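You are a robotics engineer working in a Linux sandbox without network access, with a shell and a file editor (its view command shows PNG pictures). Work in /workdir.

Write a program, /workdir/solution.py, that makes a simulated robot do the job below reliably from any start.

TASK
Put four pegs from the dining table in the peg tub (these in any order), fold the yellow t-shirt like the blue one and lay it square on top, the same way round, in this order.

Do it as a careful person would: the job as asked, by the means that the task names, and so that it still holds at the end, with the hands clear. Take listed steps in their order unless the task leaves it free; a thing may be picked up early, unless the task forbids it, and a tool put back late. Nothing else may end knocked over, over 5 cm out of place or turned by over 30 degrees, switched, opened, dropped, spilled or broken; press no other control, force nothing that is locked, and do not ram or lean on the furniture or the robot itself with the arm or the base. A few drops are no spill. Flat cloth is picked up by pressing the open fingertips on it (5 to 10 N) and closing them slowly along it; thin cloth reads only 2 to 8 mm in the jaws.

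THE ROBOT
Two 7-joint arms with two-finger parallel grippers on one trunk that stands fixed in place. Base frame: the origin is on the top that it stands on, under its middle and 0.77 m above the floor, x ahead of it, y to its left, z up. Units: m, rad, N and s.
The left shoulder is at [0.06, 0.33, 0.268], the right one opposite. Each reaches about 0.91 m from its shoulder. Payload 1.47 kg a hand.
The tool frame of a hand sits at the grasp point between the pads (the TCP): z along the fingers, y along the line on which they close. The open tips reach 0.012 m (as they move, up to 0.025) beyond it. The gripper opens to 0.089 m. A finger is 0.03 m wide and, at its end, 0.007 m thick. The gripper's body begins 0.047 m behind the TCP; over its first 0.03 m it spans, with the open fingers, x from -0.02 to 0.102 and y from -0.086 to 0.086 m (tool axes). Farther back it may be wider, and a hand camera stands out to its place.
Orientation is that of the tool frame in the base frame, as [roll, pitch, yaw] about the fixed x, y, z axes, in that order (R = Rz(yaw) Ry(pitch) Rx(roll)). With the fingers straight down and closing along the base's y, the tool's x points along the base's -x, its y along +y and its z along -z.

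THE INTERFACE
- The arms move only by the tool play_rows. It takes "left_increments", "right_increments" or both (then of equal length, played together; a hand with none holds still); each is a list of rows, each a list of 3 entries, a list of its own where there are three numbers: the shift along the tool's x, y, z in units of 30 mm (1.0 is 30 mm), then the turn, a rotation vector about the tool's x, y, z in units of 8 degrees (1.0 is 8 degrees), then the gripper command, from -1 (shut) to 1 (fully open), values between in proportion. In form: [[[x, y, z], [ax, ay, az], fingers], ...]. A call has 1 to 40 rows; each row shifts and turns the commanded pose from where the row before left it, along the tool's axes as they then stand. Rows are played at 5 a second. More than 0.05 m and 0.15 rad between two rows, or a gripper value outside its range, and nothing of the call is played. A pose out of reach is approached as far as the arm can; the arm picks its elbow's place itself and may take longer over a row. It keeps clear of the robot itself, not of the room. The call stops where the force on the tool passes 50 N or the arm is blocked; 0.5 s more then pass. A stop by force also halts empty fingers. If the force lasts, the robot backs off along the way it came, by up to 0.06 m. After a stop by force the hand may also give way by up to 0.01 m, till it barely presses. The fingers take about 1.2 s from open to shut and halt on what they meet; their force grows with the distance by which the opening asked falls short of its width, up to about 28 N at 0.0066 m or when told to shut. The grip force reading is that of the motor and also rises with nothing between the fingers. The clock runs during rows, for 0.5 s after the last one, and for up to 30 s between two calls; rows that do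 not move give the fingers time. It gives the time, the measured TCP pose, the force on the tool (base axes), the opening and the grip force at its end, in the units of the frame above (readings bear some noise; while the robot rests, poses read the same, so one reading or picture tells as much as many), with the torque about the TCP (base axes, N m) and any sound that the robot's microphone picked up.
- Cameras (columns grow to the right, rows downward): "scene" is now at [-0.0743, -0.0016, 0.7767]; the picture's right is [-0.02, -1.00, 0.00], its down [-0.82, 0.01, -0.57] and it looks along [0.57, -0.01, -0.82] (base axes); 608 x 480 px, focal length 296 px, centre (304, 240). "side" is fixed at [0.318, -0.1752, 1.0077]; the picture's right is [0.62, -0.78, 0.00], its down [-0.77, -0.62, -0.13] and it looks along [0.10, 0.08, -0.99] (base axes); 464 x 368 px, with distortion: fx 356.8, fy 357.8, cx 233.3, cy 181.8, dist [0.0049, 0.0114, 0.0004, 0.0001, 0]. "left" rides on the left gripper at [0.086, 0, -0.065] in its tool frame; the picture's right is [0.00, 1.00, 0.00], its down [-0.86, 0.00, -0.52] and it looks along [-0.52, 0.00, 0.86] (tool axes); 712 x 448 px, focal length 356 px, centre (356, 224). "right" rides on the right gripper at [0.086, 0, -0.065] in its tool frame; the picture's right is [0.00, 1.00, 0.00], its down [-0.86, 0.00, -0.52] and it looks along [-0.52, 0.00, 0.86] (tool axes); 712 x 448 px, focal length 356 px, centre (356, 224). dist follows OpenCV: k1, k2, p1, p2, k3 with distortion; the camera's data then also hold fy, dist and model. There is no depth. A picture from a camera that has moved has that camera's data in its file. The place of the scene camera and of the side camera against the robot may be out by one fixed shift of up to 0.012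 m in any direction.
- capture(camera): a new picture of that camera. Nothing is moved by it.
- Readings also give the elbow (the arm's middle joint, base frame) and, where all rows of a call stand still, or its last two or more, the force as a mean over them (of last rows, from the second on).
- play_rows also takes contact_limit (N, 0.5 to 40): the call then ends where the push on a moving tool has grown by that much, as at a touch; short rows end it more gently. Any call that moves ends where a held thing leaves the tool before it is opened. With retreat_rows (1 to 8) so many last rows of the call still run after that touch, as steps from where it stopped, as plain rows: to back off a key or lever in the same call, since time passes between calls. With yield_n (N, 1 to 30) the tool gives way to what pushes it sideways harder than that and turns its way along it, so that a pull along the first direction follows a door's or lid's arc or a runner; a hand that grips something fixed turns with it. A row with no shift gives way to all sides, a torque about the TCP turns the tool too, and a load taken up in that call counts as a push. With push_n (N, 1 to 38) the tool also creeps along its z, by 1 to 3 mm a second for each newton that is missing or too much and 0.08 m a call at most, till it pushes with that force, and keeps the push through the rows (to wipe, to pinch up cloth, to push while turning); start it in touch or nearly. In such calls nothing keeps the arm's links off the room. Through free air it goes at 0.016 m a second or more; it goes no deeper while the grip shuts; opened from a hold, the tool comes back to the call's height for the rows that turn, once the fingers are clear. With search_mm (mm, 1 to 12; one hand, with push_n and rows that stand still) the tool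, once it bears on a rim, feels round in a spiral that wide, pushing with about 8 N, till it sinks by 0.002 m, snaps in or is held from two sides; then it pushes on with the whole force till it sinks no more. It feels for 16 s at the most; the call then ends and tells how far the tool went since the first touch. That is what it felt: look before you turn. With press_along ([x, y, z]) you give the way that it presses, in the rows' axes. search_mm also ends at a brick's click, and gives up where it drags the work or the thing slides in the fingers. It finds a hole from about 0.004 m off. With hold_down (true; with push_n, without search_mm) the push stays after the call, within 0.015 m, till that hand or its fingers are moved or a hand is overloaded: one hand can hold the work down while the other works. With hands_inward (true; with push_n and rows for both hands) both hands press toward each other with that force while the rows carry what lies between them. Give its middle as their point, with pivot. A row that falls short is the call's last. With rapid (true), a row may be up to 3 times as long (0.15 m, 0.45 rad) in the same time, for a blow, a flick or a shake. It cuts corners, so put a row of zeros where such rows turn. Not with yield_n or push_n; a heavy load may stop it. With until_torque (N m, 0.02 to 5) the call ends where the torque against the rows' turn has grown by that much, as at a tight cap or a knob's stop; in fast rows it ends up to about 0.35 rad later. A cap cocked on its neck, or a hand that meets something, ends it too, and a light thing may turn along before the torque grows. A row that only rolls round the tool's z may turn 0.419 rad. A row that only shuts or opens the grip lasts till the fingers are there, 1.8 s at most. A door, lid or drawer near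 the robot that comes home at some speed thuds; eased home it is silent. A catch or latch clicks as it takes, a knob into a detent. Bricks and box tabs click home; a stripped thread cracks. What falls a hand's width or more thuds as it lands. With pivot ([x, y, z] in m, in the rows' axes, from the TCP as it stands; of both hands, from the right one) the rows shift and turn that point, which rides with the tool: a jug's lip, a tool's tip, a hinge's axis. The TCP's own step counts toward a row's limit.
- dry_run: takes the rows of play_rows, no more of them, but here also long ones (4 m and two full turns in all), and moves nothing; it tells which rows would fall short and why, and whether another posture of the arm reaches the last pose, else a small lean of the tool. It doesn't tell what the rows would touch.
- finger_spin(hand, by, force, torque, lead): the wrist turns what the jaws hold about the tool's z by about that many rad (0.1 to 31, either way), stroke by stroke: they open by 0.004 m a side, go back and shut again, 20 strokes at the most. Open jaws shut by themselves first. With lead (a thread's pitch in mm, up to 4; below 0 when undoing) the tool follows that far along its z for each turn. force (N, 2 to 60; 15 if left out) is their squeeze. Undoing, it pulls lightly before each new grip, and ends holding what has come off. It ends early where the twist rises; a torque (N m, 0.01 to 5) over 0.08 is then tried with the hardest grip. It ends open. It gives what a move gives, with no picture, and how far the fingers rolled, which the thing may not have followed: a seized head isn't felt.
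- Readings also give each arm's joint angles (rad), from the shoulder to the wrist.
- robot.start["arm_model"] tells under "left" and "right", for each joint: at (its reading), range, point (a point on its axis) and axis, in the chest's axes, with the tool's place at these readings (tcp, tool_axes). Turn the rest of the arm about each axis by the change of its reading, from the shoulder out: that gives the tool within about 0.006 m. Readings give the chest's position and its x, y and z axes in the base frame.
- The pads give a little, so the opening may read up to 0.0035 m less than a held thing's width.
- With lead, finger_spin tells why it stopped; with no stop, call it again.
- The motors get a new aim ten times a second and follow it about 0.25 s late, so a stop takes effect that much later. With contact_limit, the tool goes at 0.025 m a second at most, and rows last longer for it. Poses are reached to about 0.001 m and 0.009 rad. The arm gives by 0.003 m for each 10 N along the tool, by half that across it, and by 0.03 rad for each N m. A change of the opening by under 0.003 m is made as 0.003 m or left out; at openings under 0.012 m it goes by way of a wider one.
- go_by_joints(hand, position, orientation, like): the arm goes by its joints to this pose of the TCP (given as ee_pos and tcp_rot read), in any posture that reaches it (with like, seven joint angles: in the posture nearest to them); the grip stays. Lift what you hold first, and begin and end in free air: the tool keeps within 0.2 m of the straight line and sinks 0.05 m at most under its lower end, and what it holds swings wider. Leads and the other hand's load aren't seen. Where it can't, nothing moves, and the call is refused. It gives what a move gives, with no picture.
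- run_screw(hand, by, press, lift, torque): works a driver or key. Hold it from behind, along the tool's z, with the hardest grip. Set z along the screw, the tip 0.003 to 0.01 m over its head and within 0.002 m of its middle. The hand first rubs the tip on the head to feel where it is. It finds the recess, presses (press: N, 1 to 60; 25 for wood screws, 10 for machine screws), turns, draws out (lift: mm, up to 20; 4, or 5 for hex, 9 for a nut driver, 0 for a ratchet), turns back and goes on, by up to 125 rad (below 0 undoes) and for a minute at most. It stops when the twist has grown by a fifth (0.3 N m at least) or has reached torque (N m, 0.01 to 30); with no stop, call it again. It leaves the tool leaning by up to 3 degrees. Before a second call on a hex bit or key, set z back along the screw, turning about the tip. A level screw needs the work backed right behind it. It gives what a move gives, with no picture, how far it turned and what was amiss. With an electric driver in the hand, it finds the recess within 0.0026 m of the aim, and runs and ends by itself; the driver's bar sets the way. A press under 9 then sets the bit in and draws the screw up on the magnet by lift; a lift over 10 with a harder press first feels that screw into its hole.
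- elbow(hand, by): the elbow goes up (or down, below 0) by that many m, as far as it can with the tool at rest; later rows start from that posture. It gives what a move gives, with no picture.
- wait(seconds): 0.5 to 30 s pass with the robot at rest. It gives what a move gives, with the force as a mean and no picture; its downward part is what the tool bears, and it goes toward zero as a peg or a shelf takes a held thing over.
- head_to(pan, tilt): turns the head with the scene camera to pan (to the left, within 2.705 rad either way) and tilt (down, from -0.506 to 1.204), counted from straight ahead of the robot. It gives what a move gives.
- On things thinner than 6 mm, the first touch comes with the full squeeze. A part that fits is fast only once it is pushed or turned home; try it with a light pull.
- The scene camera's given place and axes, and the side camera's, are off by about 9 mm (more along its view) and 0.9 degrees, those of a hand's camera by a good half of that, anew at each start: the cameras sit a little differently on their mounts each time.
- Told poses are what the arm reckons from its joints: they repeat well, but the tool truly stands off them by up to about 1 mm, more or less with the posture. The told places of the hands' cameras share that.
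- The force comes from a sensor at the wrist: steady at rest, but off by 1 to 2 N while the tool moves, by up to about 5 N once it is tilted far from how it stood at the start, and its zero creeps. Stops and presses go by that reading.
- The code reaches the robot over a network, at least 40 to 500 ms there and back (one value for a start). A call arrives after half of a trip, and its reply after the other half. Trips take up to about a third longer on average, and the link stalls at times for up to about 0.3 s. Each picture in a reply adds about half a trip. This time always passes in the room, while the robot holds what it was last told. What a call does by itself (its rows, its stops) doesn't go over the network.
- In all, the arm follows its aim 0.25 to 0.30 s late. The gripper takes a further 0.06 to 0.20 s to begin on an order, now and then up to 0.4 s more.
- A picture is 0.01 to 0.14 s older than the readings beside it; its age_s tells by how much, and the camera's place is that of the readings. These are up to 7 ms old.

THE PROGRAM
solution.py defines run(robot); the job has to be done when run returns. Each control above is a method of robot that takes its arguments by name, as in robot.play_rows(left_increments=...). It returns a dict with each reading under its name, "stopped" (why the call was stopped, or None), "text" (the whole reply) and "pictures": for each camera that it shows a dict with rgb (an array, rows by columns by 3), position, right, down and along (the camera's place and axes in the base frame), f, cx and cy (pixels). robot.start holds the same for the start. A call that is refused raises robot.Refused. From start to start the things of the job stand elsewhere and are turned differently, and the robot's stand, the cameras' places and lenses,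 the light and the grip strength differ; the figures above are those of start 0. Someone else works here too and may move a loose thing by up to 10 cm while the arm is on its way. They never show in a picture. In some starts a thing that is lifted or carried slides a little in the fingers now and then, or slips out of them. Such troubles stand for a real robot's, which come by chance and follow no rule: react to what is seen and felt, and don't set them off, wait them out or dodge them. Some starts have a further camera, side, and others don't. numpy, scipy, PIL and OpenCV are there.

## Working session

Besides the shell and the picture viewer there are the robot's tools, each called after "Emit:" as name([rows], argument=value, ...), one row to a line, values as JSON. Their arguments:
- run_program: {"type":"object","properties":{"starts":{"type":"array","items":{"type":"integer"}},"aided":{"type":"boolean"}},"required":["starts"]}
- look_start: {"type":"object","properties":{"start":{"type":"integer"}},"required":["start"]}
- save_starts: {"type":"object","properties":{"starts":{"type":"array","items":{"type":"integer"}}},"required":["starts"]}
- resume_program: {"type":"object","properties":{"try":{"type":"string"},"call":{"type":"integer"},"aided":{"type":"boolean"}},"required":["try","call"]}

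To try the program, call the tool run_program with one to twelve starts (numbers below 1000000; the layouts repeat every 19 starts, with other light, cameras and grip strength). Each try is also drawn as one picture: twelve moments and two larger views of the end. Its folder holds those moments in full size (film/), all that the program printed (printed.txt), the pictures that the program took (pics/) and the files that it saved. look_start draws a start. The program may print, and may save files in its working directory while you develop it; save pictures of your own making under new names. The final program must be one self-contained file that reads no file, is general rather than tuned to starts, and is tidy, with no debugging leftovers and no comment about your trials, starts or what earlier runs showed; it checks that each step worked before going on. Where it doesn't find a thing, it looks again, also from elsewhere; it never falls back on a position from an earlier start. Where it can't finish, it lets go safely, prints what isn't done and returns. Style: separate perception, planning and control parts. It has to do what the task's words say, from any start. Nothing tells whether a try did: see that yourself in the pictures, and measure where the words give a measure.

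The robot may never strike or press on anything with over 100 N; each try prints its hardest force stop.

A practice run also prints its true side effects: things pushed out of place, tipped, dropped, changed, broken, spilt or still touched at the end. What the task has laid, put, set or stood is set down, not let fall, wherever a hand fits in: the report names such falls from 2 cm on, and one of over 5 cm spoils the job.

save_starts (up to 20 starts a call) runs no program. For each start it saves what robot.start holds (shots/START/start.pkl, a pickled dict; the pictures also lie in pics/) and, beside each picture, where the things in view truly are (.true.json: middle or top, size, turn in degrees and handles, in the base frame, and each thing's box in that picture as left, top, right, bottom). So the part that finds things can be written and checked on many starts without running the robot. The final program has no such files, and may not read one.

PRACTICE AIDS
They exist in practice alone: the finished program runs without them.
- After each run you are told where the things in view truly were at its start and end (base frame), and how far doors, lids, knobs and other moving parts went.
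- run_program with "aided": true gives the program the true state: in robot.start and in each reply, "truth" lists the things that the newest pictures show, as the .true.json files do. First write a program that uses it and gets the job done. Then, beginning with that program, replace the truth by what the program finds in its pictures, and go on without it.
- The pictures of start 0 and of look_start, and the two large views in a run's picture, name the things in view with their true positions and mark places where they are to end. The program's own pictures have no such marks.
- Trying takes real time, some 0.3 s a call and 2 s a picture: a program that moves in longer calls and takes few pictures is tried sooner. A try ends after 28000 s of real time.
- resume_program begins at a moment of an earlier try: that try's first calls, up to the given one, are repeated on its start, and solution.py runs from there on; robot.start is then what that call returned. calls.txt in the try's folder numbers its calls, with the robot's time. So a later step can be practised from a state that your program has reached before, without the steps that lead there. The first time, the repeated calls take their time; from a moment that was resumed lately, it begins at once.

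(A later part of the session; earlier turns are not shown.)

View /workdir/work/m1.png

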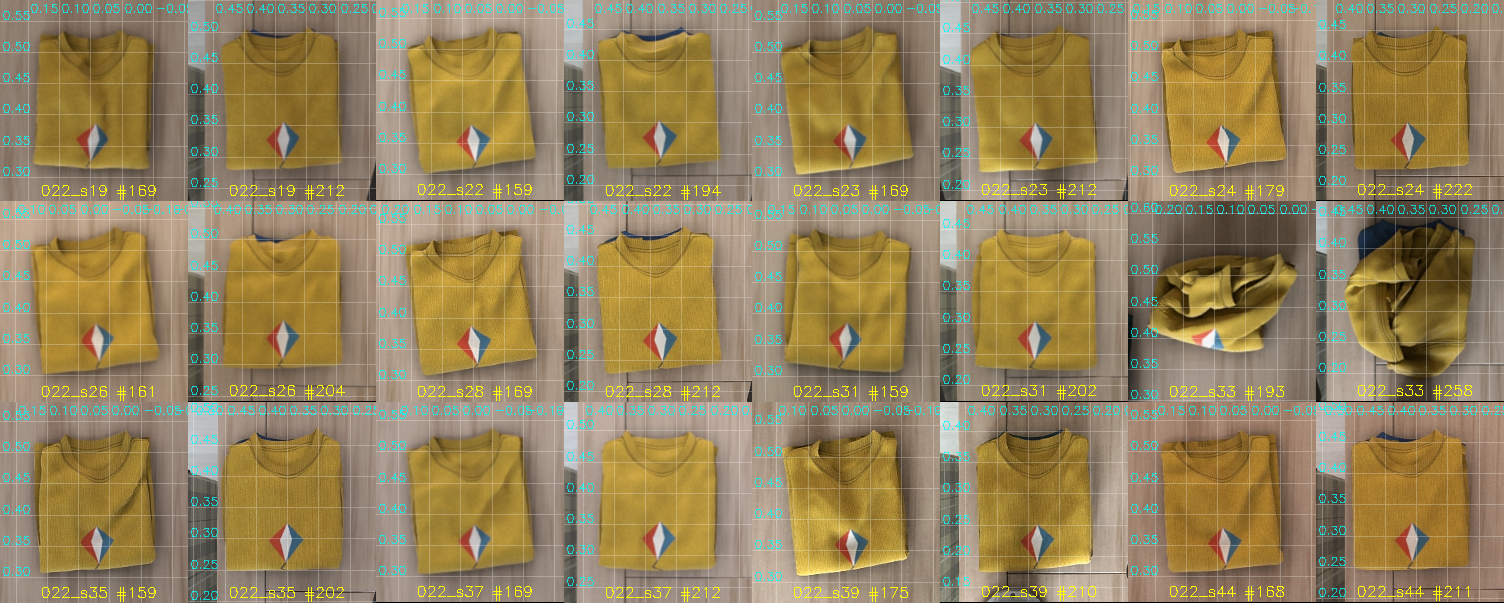

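```bash
cd /workdir; sed -n '/STEP fold_across/,$p' runs/022_start33/log.txt | cut -c1-220 | head -220
```

```text
=== STEP fold_across after call 140
#141 travel<look_from<look_down_on t=274 w=638 l[0.382 0.049 0.35 ] F[1. 0. 0.] g0.0888/0.1 J3,7=0.2,1.0
#142 capture left picture<look_from<look_down_on
  = find_folded ShirtBox(0.4401,0.0460 a1.5 L0.4444 W0.1809 H0.000)
    profile [91 91 91 91 92 91 90 89] [91 91 91 92 92 91 91 89] out 0.002
    truth {'centre': [0.451, 0.048, 0.007], 'top_z': 0.023, 'own_corners': [[0.227, 0.013, 0.01], [0.229, 0.073, 0.01], [0.558, 0.004, 0.017], [0.561, 0.1, 0.016]], 'lies_open': 0.54, 'neck': [0.653, 0.055, 0.002]}
#143 travel<park<hover t=277 w=643 l[0.32  0.52  0.292] F[ 1. -0. -0.] g0.0888/0.0 J3,7=-0.1,-0.6
#144 travel<hover<lay_over t=279 w=644 l[0.32  0.52  0.304] F[0. 0. 0.] g0.04/0.1 J3,7=-0.1,-0.6
#145 travel<hover<lay_over t=283 w=651 l[0.644 0.128 0.164] F[ 1. -0.  0.] g0.04/0.0 J3,7=-0.0,1.8
#146 travel<hover<lay_over t=284 w=653 r[ 0.32  -0.52   0.304] F[ 0. -1. -0.] g0.0404/0.0 J3,7=-0.1,-0.6
#147 travel<hover<lay_over t=288 w=659 r[ 0.643 -0.026  0.163] F[-0. -0. -0.] g0.0404/0.1 J3,7=-0.0,1.9
#148 capture left picture<lay_over<fold_across
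#149 capture right picture<lay_over<fold_across
#150 press<pinch<lay_over t=291 w=668 l[0.644 0.128 0.039] F[0. 0. 0.] g0.04/0.1 J3,7=-0.0,1.8 r[ 0.644 -0.027  0.04 ] F[-0. -0. -0.] g0.0404/0.1 J3,7=-0.0,1.9
#151 press<pinch<lay_over t=293 w=688 l[0.644 0.127 0.028] F[-1.  2.  7.] g0.0404/1.0 J3,7=-0.0,1.8 r[ 0.645 -0.025  0.027] F[-0. -2.  6.] g0.0408/0.9 J3,7=-0.0,1.9
#152 pinch<lay_over<fold_across t=296 w=711 l[0.626 0.125 0.03 ] F[1. 0. 6.] g0.0056/6.1 J3,7=-0.0,1.8 r[ 0.625 -0.025  0.029] F[1. 0. 6.] g0.0036/26.6 J3,7=-0.0,1.9
#153 carry<lay_over<fold_across t=301 w=798 l[0.299 0.124 0.043] F[ 0. -2.  2.] g0.0052/5.0 J3,7=0.4,2.4 r[ 0.308 -0.039  0.041] F[-1.  1.  2.] g0.0036/27.7 J3,7=0.1,2.8
#154 lay_over<fold_across<until_done t=304 w=824 l[0.257 0.123 0.048] F[ 0. -0.  0.] g0.0204/0.2 J3,7=0.1,2.2 r[ 0.267 -0.041  0.047] F[ 0. -1. -0.] g0.0196/0.1 J3,7=0.2,2.3
#155 rise<lay_over<fold_across t=305 w=834 l[0.257 0.124 0.164] F[-0.  0.  0.] g0.0204/0.0 J3,7=0.1,2.2 r[ 0.266 -0.041  0.166] F[ 0. -0. -0.] g0.0196/0.0 J3,7=0.2,2.3
#156 travel<park<look_from t=307 w=836 r[ 0.267 -0.039  0.152] F[-0. -0. -0.] g0.0888/0.0 J3,7=0.2,2.3
#157 travel<park<look_from t=311 w=842 r[ 0.32  -0.52   0.292] F[-0. -0.  0.] g0.0888/0.0 J3,7=-0.1,-0.6
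#158 travel<look_from<look_down_on t=313 w=845 l[0.258 0.122 0.152] F[0. 0. 0.] g0.0884/0.6 J3,7=0.1,2.2
#159 travel<look_from<look_down_on t=315 w=848 l[0.29  0.044 0.35 ] F[0. 0. 0.] g0.0884/0.1 J3,7=0.2,1.2
#160 capture left picture<look_from<look_down_on
  = find_folded ShirtBox(0.3750,0.0430 a-178.6 L0.2158 W0.1851 H0.000)
    profile [94 94 93 93 92 92 93 93] [98 93 93 94 93 92 92 92] out 0.005
    truth {'centre': [0.38, 0.044, 0.013], 'top_z': 0.037, 'own_corners': [[0.279, 0.012, 0.01], [0.279, 0.074, 0.01], [0.363, -0.002, 0.013], [0.397, 0.02, 0.008]], 'lies_open': 0.27, 'neck': [0.276, 0.049, 0.007]}
=== STAGE stack_shirt after call 160
=== STEP turn_round after call 160
#161 travel<look_from<look_down_on t=317 w=851 l[0.315 0.043 0.35 ] F[ 0. -0.  0.] g0.0884/0.1 J3,7=0.2,1.2
#162 capture left picture<look_from<look_down_on
  = find_folded ShirtBox(0.3744,0.0432 a-178.5 L0.2164 W0.1850 H0.000)
    profile [94 95 93 92 93 92 93 92] [98 94 93 93 93 92 92 92] out 0.005
    truth {'centre': [0.38, 0.044, 0.013], 'top_z': 0.037, 'own_corners': [[0.279, 0.012, 0.01], [0.279, 0.074, 0.01], [0.363, -0.002, 0.013], [0.397, 0.02, 0.008]], 'lies_open': 0.27, 'neck': [0.276, 0.049, 0.007]}
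#163 travel<hover<slide t=320 w=856 l[0.375 0.043 0.152] F[ 0. -0.  0.] g0.0884/0.1 J3,7=0.1,2.3
#164 press<slide<turn_round t=321 w=860 l[0.374 0.043 0.032] F[ 0. -0.  0.] g0.0884/0.2 J3,7=0.1,2.3
#165 press<slide<turn_round t=324 w=889 l[0.374 0.043 0.024] F[ 0. -0.  2.] g0.0888/0.6 J3,7=0.1,2.4
#166 slide<turn_round<until_done t=332 w=1022 l[0.422 0.043 0.02 ] F[0. 0. 4.] g0.0892/1.7 J3,7=0.6,-0.6
#167 rise<slide<turn_round t=333 w=1036 l[0.42  0.043 0.151] F[-0. -0. -0.] g0.0884/0.0 J3,7=0.8,-0.8
#168 travel<look_from<look_down_on t=336 w=1040 l[0.36  0.043 0.35 ] F[1. 0. 0.] g0.0884/0.1 J3,7=0.2,1.1
#169 capture left picture<look_from<look_down_on
  = find_folded ShirtBox(0.4268,0.0448 a5.8 L0.2161 W0.1865 H0.000)
    profile [93 93 94 94 94 94 94 94] [94 93 94 94 94 94 94 94] out 0.001
    truth {'centre': [0.417, 0.046, 0.012], 'top_z': 0.036, 'own_corners': [[0.516, 0.085, 0.009], [0.522, 0.022, 0.01], [0.43, 0.091, 0.014], [0.401, 0.069, 0.008]], 'lies_open': 0.27, 'neck': [0.521, 0.046, 0.007]}
=== STEP lay_on_pile after call 169
#170 capture left picture<look_from<look_down_on
  = find_folded ShirtBox(0.4266,0.0448 a5.8 L0.2159 W0.1865 H0.000)
    profile [93 93 94 94 94 94 94 94] [94 92 94 94 94 94 94 94] out 0.001
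    truth {'centre': [0.417, 0.046, 0.012], 'top_z': 0.036, 'own_corners': [[0.516, 0.085, 0.009], [0.522, 0.022, 0.01], [0.43, 0.091, 0.014], [0.401, 0.069, 0.008]], 'lies_open': 0.27, 'neck': [0.521, 0.046, 0.007]}
#171 travel<look_from<look_down_on t=340 w=1046 l[0.29  0.322 0.35 ] F[0. 0. 0.] g0.0884/0.1 J3,7=-0.0,0.1
#172 capture left picture<look_from<look_down_on
  = find_pile Box(0.3428,0.3225 a-178.4 L0.2201 W0.1769 H0.039)
#173 travel<park<hover t=342 w=1050 l[0.32  0.52  0.292] F[0. 0. 0.] g0.0884/0.0 J3,7=-0.1,-0.6
#174 travel<hover<lay_over t=344 w=1053 l[0.32  0.52  0.303] F[ 0.  0. -0.] g0.048/0.0 J3,7=-0.1,-0.6
#175 travel<hover<lay_over t=348 w=1058 l[0.5   0.13  0.163] F[1. 0. 0.] g0.048/0.0 J3,7=-0.0,1.9
#176 travel<hover<lay_over t=350 w=1059 r[ 0.32  -0.52   0.303] F[ 0. -0.  0.] g0.048/0.1 J3,7=-0.1,-0.6
#177 travel<hover<lay_over t=353 w=1064 r[ 0.524 -0.023  0.163] F[-0. -0.  0.] g0.048/0.0 J3,7=0.0,1.9
#178 capture left picture<lay_over<lay_on_pile
#179 capture right picture<lay_over<lay_on_pile
#180 press<pinch<lay_over t=356 w=1071 l[0.5   0.13  0.039] F[ 0. -0.  0.] g0.048/0.0 J3,7=0.0,1.9 r[ 0.523 -0.023  0.039] F[ 0. -1.  0.] g0.048/0.0 J3,7=0.0,1.9
#181 press<pinch<lay_over t=358 w=1092 l[0.5   0.129 0.028] F[0. 1. 6.] g0.0484/1.5 J3,7=0.0,1.9 r[ 0.522 -0.023  0.027] F[ 0. -2.  5.] g0.0484/0.9 J3,7=0.0,1.9
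#182 pinch<lay_over<lay_on_pile t=361 w=1122 l[0.477 0.125 0.031] F[ 2. -0.  7.] g0.0068/22.2 J3,7=0.0,1.9 r[ 0.499 -0.024  0.032] F[0. 0. 7.] g0.0072/15.0 J3,7=0.0,1.9
#183 carry<lay_over<lay_on_pile t=366 w=1199 l[0.392 0.175 0.256] F[-25.  16.  -2.] g0.006/20.2 J3,7=0.1,2.9 r[0.428 0.098 0.26 ] F[ 26. -16.   1.] g0.0064/13.0 J3,7=0.2,1.6
   !! right hand out of reach, approached as far as the arm can: row 24 (row 24: the arm would meet the other arm; short by 0.013 m and 0.087 rad)
#184 carry<lay_over<lay_on_pile t=368 w=1212 l[0.4   0.181 0.227] F[-23.  20.   4.] g0.006/20.7 J3,7=0.1,2.8 r[0.428 0.106 0.237] F[ 23. -21.  -4.] g0.0064/12.9 J3,7=0.2,1.6
   !! right hand out of reach, approached as far as the arm can: row 2 (row 2: the arm would meet the other arm; short by 0.01 m and 0.017 rad)
#185 carry<lay_over<lay_on_pile t=372 w=1267 l[0.477 0.127 0.041] F[-7.  1. 30.] g0.006/20.3 J3,7=0.1,2.0 r[ 0.492 -0.011  0.043] F[ 0. -0.  1.] g0.006/12.7 J3,7=0.1,2.0
  TROUBLE in lay_over the left hand fell short
#186 lower<let_go<until_done t=373 w=1297 l[0.479 0.127 0.044] F[-1.  1.  9.] g0.006/20.4 J3,7=0.1,2.0 r[ 0.492 -0.01   0.042] F[-0. -1.  1.] g0.006/12.3 J3,7=0.1,2.0
   !! stopped in row 2 (left hand): the force on the tool changed by as much as was asked; the commanded pose now lies on the row's line, as far along as the tool got
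#187 let_go<until_done<stack_shirt t=376 w=1345 l[0.479 0.127 0.043] F[1. 0. 6.] g0.0252/0.0 J3,7=0.1,2.0 r[ 0.492 -0.01   0.042] F[-0. -1. -0.] g0.0252/0.0 J3,7=0.1,2.0
#188 rise<let_go<until_done t=377 w=1366 l[0.478 0.128 0.162] F[ 1. -0. -0.] g0.0252/0.1 J3,7=0.1,2.0 r[ 0.492 -0.01   0.165] F[ 0.  0. -0.] g0.0252/0.1 J3,7=0.1,2.0
#189 travel<park<look_from t=379 w=1372 r[ 0.49  -0.009  0.152] F[-0. -0. -0.] g0.0888/0.1 J3,7=0.1,2.0
#190 travel<park<look_from t=383 w=1376 r[ 0.32  -0.52   0.292] F[-0. -0.  0.] g0.0888/0.1 J3,7=-0.1,-0.6
#191 travel<look_from<look_down_on t=384 w=1378 l[0.476 0.126 0.149] F[ 0. -0. -0.] g0.0888/0.0 J3,7=0.1,2.0
#192 travel<look_from<look_down_on t=387 w=1381 l[0.366 0.045 0.349] F[0. 0. 0.] g0.0888/0.0 J3,7=0.2,1.0
#193 capture left picture<look_from<look_down_on
  = find_folded ShirtBox(0.4732,0.0927 a-16.7 L0.1756 W0.1989 H0.000)
    profile [ 96  99 102 102 100  83  48   0] [ 87  91  87  97 101 107 111 110] out 0.011
    truth {'centre': [0.462, 0.092, 0.02], 'top_z': 0.072, 'own_corners': [[0.506, 0.085, 0.048], [0.519, 0.024, 0.041], [0.46, 0.126, 0.017], [0.493, 0.131, 0.009]], 'lies_open': 0.19, 'neck': [0.51, 0.049, 0.053]}
#194 travel<look_from<look_down_on t=389 w=1385 l[0.289 0.323 0.35 ] F[ 1. -0.  0.] g0.0888/0.1 J3,7=-0.0,0.1
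#195 capture left picture<look_from<look_down_on
  = find_pile Box(0.3424,0.3226 a1.7 L0.2204 W0.1763 H0.039)
#196 travel<park<hover t=392 w=1389 l[0.321 0.52  0.292] F[1. 0. 0.] g0.0888/0.0 J3,7=-0.1,-0.6
#197 travel<hover<lay_over t=394 w=1391 l[0.32  0.52  0.303] F[1. 0. 0.] g0.0464/0.1 J3,7=-0.1,-0.6
#198 travel<hover<lay_over t=397 w=1394 l[0.516 0.16  0.162] F[ 1. -0. -0.] g0.0464/0.1 J3,7=0.0,1.5
#199 travel<hover<lay_over t=399 w=1396 r[ 0.32  -0.52   0.304] F[-0. -0.  0.] g0.0456/0.1 J3,7=-0.1,-0.6
#200 travel<hover<lay_over t=403 w=1402 r[ 0.519 -0.002  0.164] F[-0. -0.  0.] g0.0456/0.0 J3,7=0.0,2.3
#201 capture left picture<lay_over<lay_on_pile
#202 capture right picture<lay_over<lay_on_pile
#203 press<pinch<lay_over t=406 w=1411 l[0.515 0.161 0.039] F[1. 0. 0.] g0.0464/0.4 J3,7=0.0,1.5 r[ 0.52  -0.002  0.039] F[ 0. -1.  0.] g0.0456/0.1 J3,7=0.0,2.3
#204 press<pinch<lay_over t=408 w=1432 l[0.514 0.16  0.028] F[1. 0. 4.] g0.0468/0.6 J3,7=0.0,1.5 r[ 0.52  -0.001  0.03 ] F[ 0. -1.  4.] g0.046/0.4 J3,7=0.0,2.3
#205 pinch<lay_over<lay_on_pile t=411 w=1456 l[0.493 0.166 0.031] F[ 1. -1.  6.] g0.0072/19.2 J3,7=0.0,1.5 r[0.499 0.007 0.034] F[ 1. -1.  6.] g0.004/28.4 J3,7=0.0,2.3
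#206 carry<lay_over<lay_on_pile t=420 w=1530 l[0.302 0.399 0.11 ] F[ 1. -0.  0.] g0.0068/17.7 J3,7=-0.4,1.4 r[0.357 0.245 0.106] F[-0. -0.  0.] g0.004/28.1 J3,7=0.1,2.6
#207 carry<lay_over<lay_on_pile t=421 w=1544 l[0.343 0.401 0.084] F[ 1. -0.  0.] g0.0068/17.4 J3,7=-0.4,1.4 r[0.398 0.246 0.08 ] F[-0.  0.  1.] g0.004/27.3 J3,7=0.1,2.5
#208 lay_over<lay_on_pile<until_done t=423 w=1554 l[0.367 0.4   0.082] F[0. 0. 0.] g0.0576/0.0 J3,7=-0.4,1.3 r[0.423 0.248 0.082] F[-0. -1.  0.] g0.058/0.0 J3,7=0.1,2.5
#209 rise<lay_over<lay_on_pile t=424 w=1560 l[0.367 0.4   0.16 ] F[ 0. -0. -0.] g0.0576/0.3 J3,7=-0.4,1.4 r[0.422 0.247 0.16 ] F[ 0. -1. -0.] g0.058/0.0 J3,7=0.1,2.5
#210 travel<park<lay_on_pile t=426 w=1562 r[0.421 0.249 0.152] F[-0. -1. -0.] g0.0888/0.1 J3,7=0.1,2.5
#211 travel<park<lay_on_pile t=430 w=1565 r[ 0.32  -0.519  0.292] F[ 0. -0. -0.] g0.0888/0.1 J3,7=-0.1,-0.6
#212 travel<lay_on_pile<until_done t=432 w=1566 l[0.367 0.4   0.163] F[ 1. -1. -0.] g0.0396/0.1 J3,7=-0.4,1.4
#213 travel<lay_on_pile<until_done t=435 w=1568 l[0.254 0.32  0.164] F[ 1. -0.  0.] g0.0396/0.1 J3,7=0.4,-0.3
#214 press<lay_on_pile<until_done t=436 w=1574 l[0.256 0.32  0.088] F[-0.  0.  2.] g0.0396/0.5 J3,7=0.6,-0.3
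#215 press<lay_on_pile<until_done t=439 w=1590 l[0.256 0.32  0.084] F[0. 0. 4.] g0.04/0.5 J3,7=0.6,-0.3
#216 rise<travel<lay_on_pile t=440 w=1600 l[0.255 0.32  0.162] F[ 1.  0. -0.] g0.0396/0.0 J3,7=0.5,-0.3
#217 travel<lay_on_pile<until_done t=442 w=1602 l[0.253 0.37  0.164] F[ 1. -0.  0.] g0.0396/0.1 J3,7=-0.4,0.2
#218 press<lay_on_pile<until_done t=444 w=1606 l[0.255 0.37  0.089] F[0. 0. 2.] g0.0396/0.2 J3,7=-0.6,0.2
#219 press<lay_on_pile<until_done t=446 w=1622 l[0.254 0.37  0.081] F[1. 0. 4.] g0.0396/0.2 J3,7=-0.6,0.2
#220 rise<travel<lay_on_pile t=448 w=1630 l[0.254 0.37  0.162] F[0. 0. 0.] g0.0396/0.0 J3,7=-0.5,0.2
#221 travel<lay_on_pile<until_done t=450 w=1632 l[0.256 0.27  0.164] F[ 0. -0. -0.] g0.0396/0.0 J3,7=0.5,-0.1
#222 press<lay_on_pile<until_done t=452 w=1635 l[0.257 0.269 0.089] F[ 0. -0.  1.] g0.0396/0.4 J3,7=0.7,-0.1
#223 press<lay_on_pile<until_done t=454 w=1649 l[0.257 0.269 0.079] F[ 0. -0.  4.] g0.04/0.5 J3,7=0.7,-0.1
#224 rise<travel<look_from t=455 w=1657 l[0.256 0.27  0.162] F[ 0.  0. -0.] g0.0396/0.1 J3,7=0.5,-0.1
#225 travel<look_from<look_down_on t=457 w=1660 l[0.256 0.27  0.151] F[ 0. -0.  0.] g0.0884/0.1 J3,7=0.5,-0.1
#226 travel<look_from<look_down_on t=458 w=1662 l[0.29  0.323 0.35 ] F[ 1. -0.  0.] g0.0884/0.0 J3,7=-0.0,0.1
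#227 capture left picture<look_from<look_down_on
  = find_folded ShirtBox(0.3197,0.3238 a-8.4 L0.2071 W0.1981 H0.000)
    profile [ 87  95 101 103 103  90  55  15] [ 46  84  90  97 100 103 105 104] out 0.006
    truth {'centre': [0.307, 0.322, 0.062], 'top_z': 0.114, 'own_corners': [[0.347, 0.304, 0.069], [0.411, 0.26, 0.064], [0.287, 0.334, 0.092], [0.295, 0.352, 0.107]], 'lies_open': 0.22, 'neck': [0.364, 0.254, 0.063]}
#228 travel<park<hover t=461 w=1664 l[0.32  0.521 0.292] F[1. 0. 0.] g0.0884/0.1 J3,7=-0.1,-0.6
#229 travel<hover<lay_over t=463 w=1665 l[0.32  0.52  0.303] F[1. 0. 0.] g0.0456/0.1 J3,7=-0.1,-0.6
#230 travel<hover<lay_over t=466 w=1668 l[0.361 0.396 0.163] F[0. 0. 0.] g0.0456/0.3 J3,7=0.4,0.9
#231 travel<hover<lay_over t=467 w=1669 r[ 0.32  -0.519  0.303] F[-0. -0. -0.] g0.0464/0.0 J3,7=-0.1,-0.6
#232 travel<hover<lay_over t=472 w=1673 r[0.387 0.236 0.163] F[-0. -1. -0.] g0.0464/0.0 J3,7=-0.3,2.6
#233 capture left picture<lay_over<lay_on_pile
#234 capture right picture<lay_over<lay_on_pile
#235 press<pinch<lay_over t=475 w=1680 l[0.362 0.396 0.077] F[ 0. -0.  0.] g0.0456/0.1 J3,7=0.5,0.9 r[0.387 0.235 0.078] F[-0. -1.  0.] g0.0464/0.6 J3,7=-0.3,2.6
#236 press<pinch<lay_over t=477 w=1697 l[0.362 0.396 0.07 ] F[0. 1. 5.] g0.046/1.3 J3,7=0.5,1.0 r[0.388 0.236 0.071] F[-1. -2.  5.] g0.0468/0.6 J3,7=-0.2,2.6
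#237 pinch<lay_over<lay_on_pile t=480 w=1724 l[0.341 0.398 0.072] F[-1.  1.  8.] g0.008/27.4 J3,7=0.4,0.9 r[0.367 0.239 0.073] F[ 1. -2.  6.] g0.0072/13.7 J3,7=-0.2,2.6
#238 carry<lay_over<lay_on_pile t=487 w=1784 l[0.355 0.4   0.081] F[ 0. -0.  2.] g0.0076/25.7 J3,7=0.5,1.1 r[0.406 0.247 0.082] F[-2. -1.  2.] g0.0052/28.0 J3,7=-0.2,2.4
#239 lay_over<lay_on_pile<until_done t=489 w=1794 l[0.379 0.401 0.083] F[0. 0. 0.] g0.0576/0.0 J3,7=0.5,1.2 r[0.433 0.248 0.081] F[ 0. -1. -0.] g0.0584/0.0 J3,7=-0.2,2.4
#240 rise<lay_over<lay_on_pile t=491 w=1801 l[0.379 0.401 0.161] F[ 0. -0.  0.] g0.0576/0.0 J3,7=0.5,1.1 r[0.432 0.248 0.16 ] F[-0. -1.  0.] g0.0584/0.1 J3,7=-0.2,2.4
#241 travel<park<lay_on_pile t=493 w=1803 r[0.431 0.249 0.152] F[-0. -1. -0.] g0.0888/0.0 J3,7=-0.2,2.4
#242 travel<park<lay_on_pile t=498 w=1806 r[ 0.32  -0.52   0.292] F[-0. -1. -0.] g0.0888/0.2 J3,7=-0.1,-0.6
#243 travel<lay_on_pile<until_done t=499 w=1808 l[0.38  0.401 0.163] F[0. 0. 0.] g0.0396/0.0 J3,7=0.5,1.1
#244 travel<lay_on_pile<until_done t=502 w=1810 l[0.254 0.32  0.164] F[ 0. -0.  0.] g0.0396/0.2 J3,7=0.4,-0.3
#245 press<lay_on_pile<until_done t=503 w=1814 l[0.257 0.32  0.088] F[0. 0. 1.] g0.0396/0.1 J3,7=0.6,-0.3
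#246 press<lay_on_pile<until_done t=506 w=1827 l[0.256 0.32  0.08 ] F[ 0. -0.  2.] g0.0396/0.3 J3,7=0.6,-0.3
#247 rise<travel<lay_on_pile t=507 w=1836 l[0.256 0.32  0.164] F[ 0. -0.  0.] g0.0396/0.1 J3,7=0.5,-0.3
#248 travel<lay_on_pile<until_done t=510 w=1840 l[0.252 0.37  0.164] F[ 0. -0.  0.] g0.0396/0.0 J3,7=-0.4,0.2
#249 press<lay_on_pile<until_done t=511 w=1843 l[0.255 0.37  0.089] F[0. 0. 1.] g0.0396/0.1 J3,7=-0.6,0.2
#250 press<lay_on_pile<until_done t=513 w=1855 l[0.255 0.369 0.078] F[0. 0. 3.] g0.0396/0.1 J3,7=-0.6,0.2
#251 rise<travel<lay_on_pile t=515 w=1865 l[0.254 0.37  0.163] F[ 0. -0.  0.] g0.0396/0.0 J3,7=-0.5,0.2
#252 travel<lay_on_pile<until_done t=517 w=1870 l[0.256 0.27  0.164] F[0. 0. 0.] g0.0396/0.1 J3,7=0.5,-0.1
#253 press<lay_on_pile<until_done t=518 w=1873 l[0.256 0.269 0.088] F[ 0. -0.  1.] g0.0396/0.1 J3,7=0.7,-0.1
#254 press<lay_on_pile<until_done t=521 w=1886 l[0.255 0.27  0.071] F[-0. -0.  3.] g0.0396/0.0 J3,7=0.7,-0.1
#255 rise<travel<look_from t=522 w=1895 l[0.255 0.27  0.162] F[ 0.  0. -0.] g0.0396/0.0 J3,7=0.5,-0.1
#256 travel<look_from<look_down_on t=524 w=1898 l[0.255 0.271 0.151] F[1. 0. 1.] g0.0888/0.2 J3,7=0.5,-0.1
#257 travel<look_from<look_down_on t=525 w=1900 l[0.29  0.322 0.35 ] F[0. 0. 0.] g0.0888/0.0 J3,7=-0.0,0.1
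#258 capture left picture<look_from<look_down_on
  = find_folded ShirtBox(0.3210,0.3311 a-5.3 L0.2431 W0.1978 H0.000)
    profile [ 45  78  91 100  99  91  70  37] [ 82  98 100  99 100 100  99  99] out 0.006
    truth {'centre': [0.312, 0.32, 0.055], 'top_z': 0.097, 'own_corners': [[0.375, 0.312, 0.062], [0.436, 0.273, 0.055], [0.32, 0.345, 0.097], [0.18, 0.31, 0.001]], 'lies_open': 0.28, 'neck': [0.383, 0.255, 0.058]}
#259 travel<park<hover t=528 w=1903 l[0.32  0.521 0.292] F[ 0. -0.  0.] g0.0888/0.1 J3,7=-0.1,-0.6
#260 travel<hover<lay_over t=530 w=1904 l[0.32  0.52  0.299] F[ 0. -0.  0.] g0.07/0.1 J3,7=-0.1,-0.6
#261 travel<hover<lay_over t=533 w=1906 l[0.369 0.404 0.158] F[1. 0. 0.] g0.07/0.2 J3,7=0.4,1.0
#262 travel<hover<lay_over t=534 w=1907 r[ 0.32  -0.52   0.298] F[-0. -0. -0.] g0.07/0.0 J3,7=-0.1,-0.6
#263 travel<hover<lay_over t=539 w=1910 r[0.398 0.247 0.158] F[-0. -1.  0.] g0.07/0.1 J3,7=-0.3,2.5
#264 capture left picture<lay_over<lay_on_pile
#265 capture right picture<lay_over<lay_on_pile
#266 press<pinch<lay_over t=542 w=1915 l[0.368 0.404 0.073] F[0. 0. 0.] g0.07/0.2 J3,7=0.4,1.0 r[0.399 0.245 0.073] F[-0. -0.  0.] g0.07/0.0 J3,7=-0.3,2.5
#267 press<pinch<lay_over t=544 w=1928 l[0.368 0.403 0.063] F[1. 0. 5.] g0.0704/0.9 J3,7=0.5,1.0 r[0.399 0.247 0.064] F[-1. -2.  4.] g0.0704/1.5 J3,7=-0.3,2.5
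#268 pinch<lay_over<lay_on_pile t=546 w=1950 l[0.334 0.408 0.07 ] F[-2.  2. 12.] g0.0072/23.6 J3,7=0.4,0.9 r[0.365 0.252 0.072] F[-0. -2. 10.] g0.0092/26.4 J3,7=-0.3,2.5
#269 carry<lay_over<lay_on_pile t=554 w=2001 l[0.352 0.398 0.081] F[0. 0. 0.] g0.0068/22.7 J3,7=0.5,1.1 r[0.4   0.246 0.079] F[-2. -1.  2.] g0.0088/25.6 J3,7=-0.3,2.4
#270 lay_over<lay_on_pile<until_done t=556 w=2017 l[0.388 0.4   0.076] F[0. 0. 0.] g0.0816/0.1 J3,7=0.5,1.2 r[0.438 0.247 0.075] F[-0. -1.  0.] g0.0824/0.1 J3,7=-0.3,2.3
#271 rise<lay_over<lay_on_pile t=557 w=2022 l[0.388 0.401 0.155] F[ 0. -1.  0.] g0.0816/0.1 J3,7=0.5,1.2 r[0.438 0.247 0.153] F[-1. -0. -1.] g0.0824/0.2 J3,7=-0.3,2.4
#272 travel<park<lay_on_pile t=559 w=2024 r[0.438 0.248 0.152] F[-0. -0. -0.] g0.0888/0.0 J3,7=-0.3,2.4
#273 travel<park<lay_on_pile t=563 w=2027 r[ 0.32  -0.52   0.292] F[-0. -1.  0.] g0.0888/0.0 J3,7=-0.1,-0.6
#274 travel<lay_on_pile<until_done t=565 w=2028 l[0.389 0.402 0.164] F[0. 0. 0.] g0.0396/0.0 J3,7=0.5,1.2
#275 travel<lay_on_pile<until_done t=568 w=2031 l[0.254 0.32  0.164] F[1. 0. 0.] g0.0396/0.0 J3,7=0.4,-0.3
#276 press<lay_on_pile<until_done t=569 w=2034 l[0.257 0.32  0.088] F[ 0. -0.  1.] g0.0396/0.0 J3,7=0.6,-0.3
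#277 press<lay_on_pile<until_done t=571 w=2046 l[0.256 0.32  0.072] F[0. 0. 2.] g0.0396/0.5 J3,7=0.6,-0.3
#278 rise<travel<lay_on_pile t=573 w=2053 l[0.256 0.32  0.163] F[1. 0. 0.] g0.0396/0.1 J3,7=0.5,-0.3
#279 travel<lay_on_pile<until_done t=575 w=2058 l[0.253 0.37  0.164] F[0. 0. 0.] g0.0396/0.1 J3,7=-0.4,0.2
#280 press<lay_on_pile<until_done t=576 w=2061 l[0.254 0.371 0.088] F[1. 0. 0.] g0.0396/0.0 J3,7=-0.6,0.2
#281 press<lay_on_pile<until_done t=579 w=2073 l[0.254 0.371 0.073] F[1. 0. 2.] g0.0396/0.5 J3,7=-0.6,0.2
#282 rise<travel<lay_on_pile t=580 w=2081 l[0.253 0.37  0.163] F[1. 0. 0.] g0.0396/0.0 J3,7=-0.4,0.2
#283 travel<lay_on_pile<until_done t=582 w=2085 l[0.256 0.27  0.164] F[1. 0. 0.] g0.0396/0.0 J3,7=0.5,-0.1
#284 press<lay_on_pile<until_done t=584 w=2087 l[0.256 0.27  0.087] F[ 0. -0. -0.] g0.0396/0.0 J3,7=0.7,-0.1
#285 press<lay_on_pile<until_done t=586 w=2098 l[0.256 0.27  0.069] F[0. 0. 3.] g0.0396/0.4 J3,7=0.6,-0.1
  TROUBLE in until_done the left hand fell short
FAILED the left hand fell short
#286 rise<let_go<run t=588 w=2105 l[0.255 0.27  0.164] F[1. 0. 1.] g0.0396/0.1 J3,7=0.5,-0.0
#287 travel<park<run t=590 w=2107 l[0.255 0.27  0.152] F[1. 0. 0.] g0.0888/0.1 J3,7=0.5,-0.0
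#288 travel<park<run t=591 w=2108 l[0.32  0.52  0.292] F[0. 0. 0.] g0.0888/0.2 J3,7=-0.1,-0.6
END 288
```

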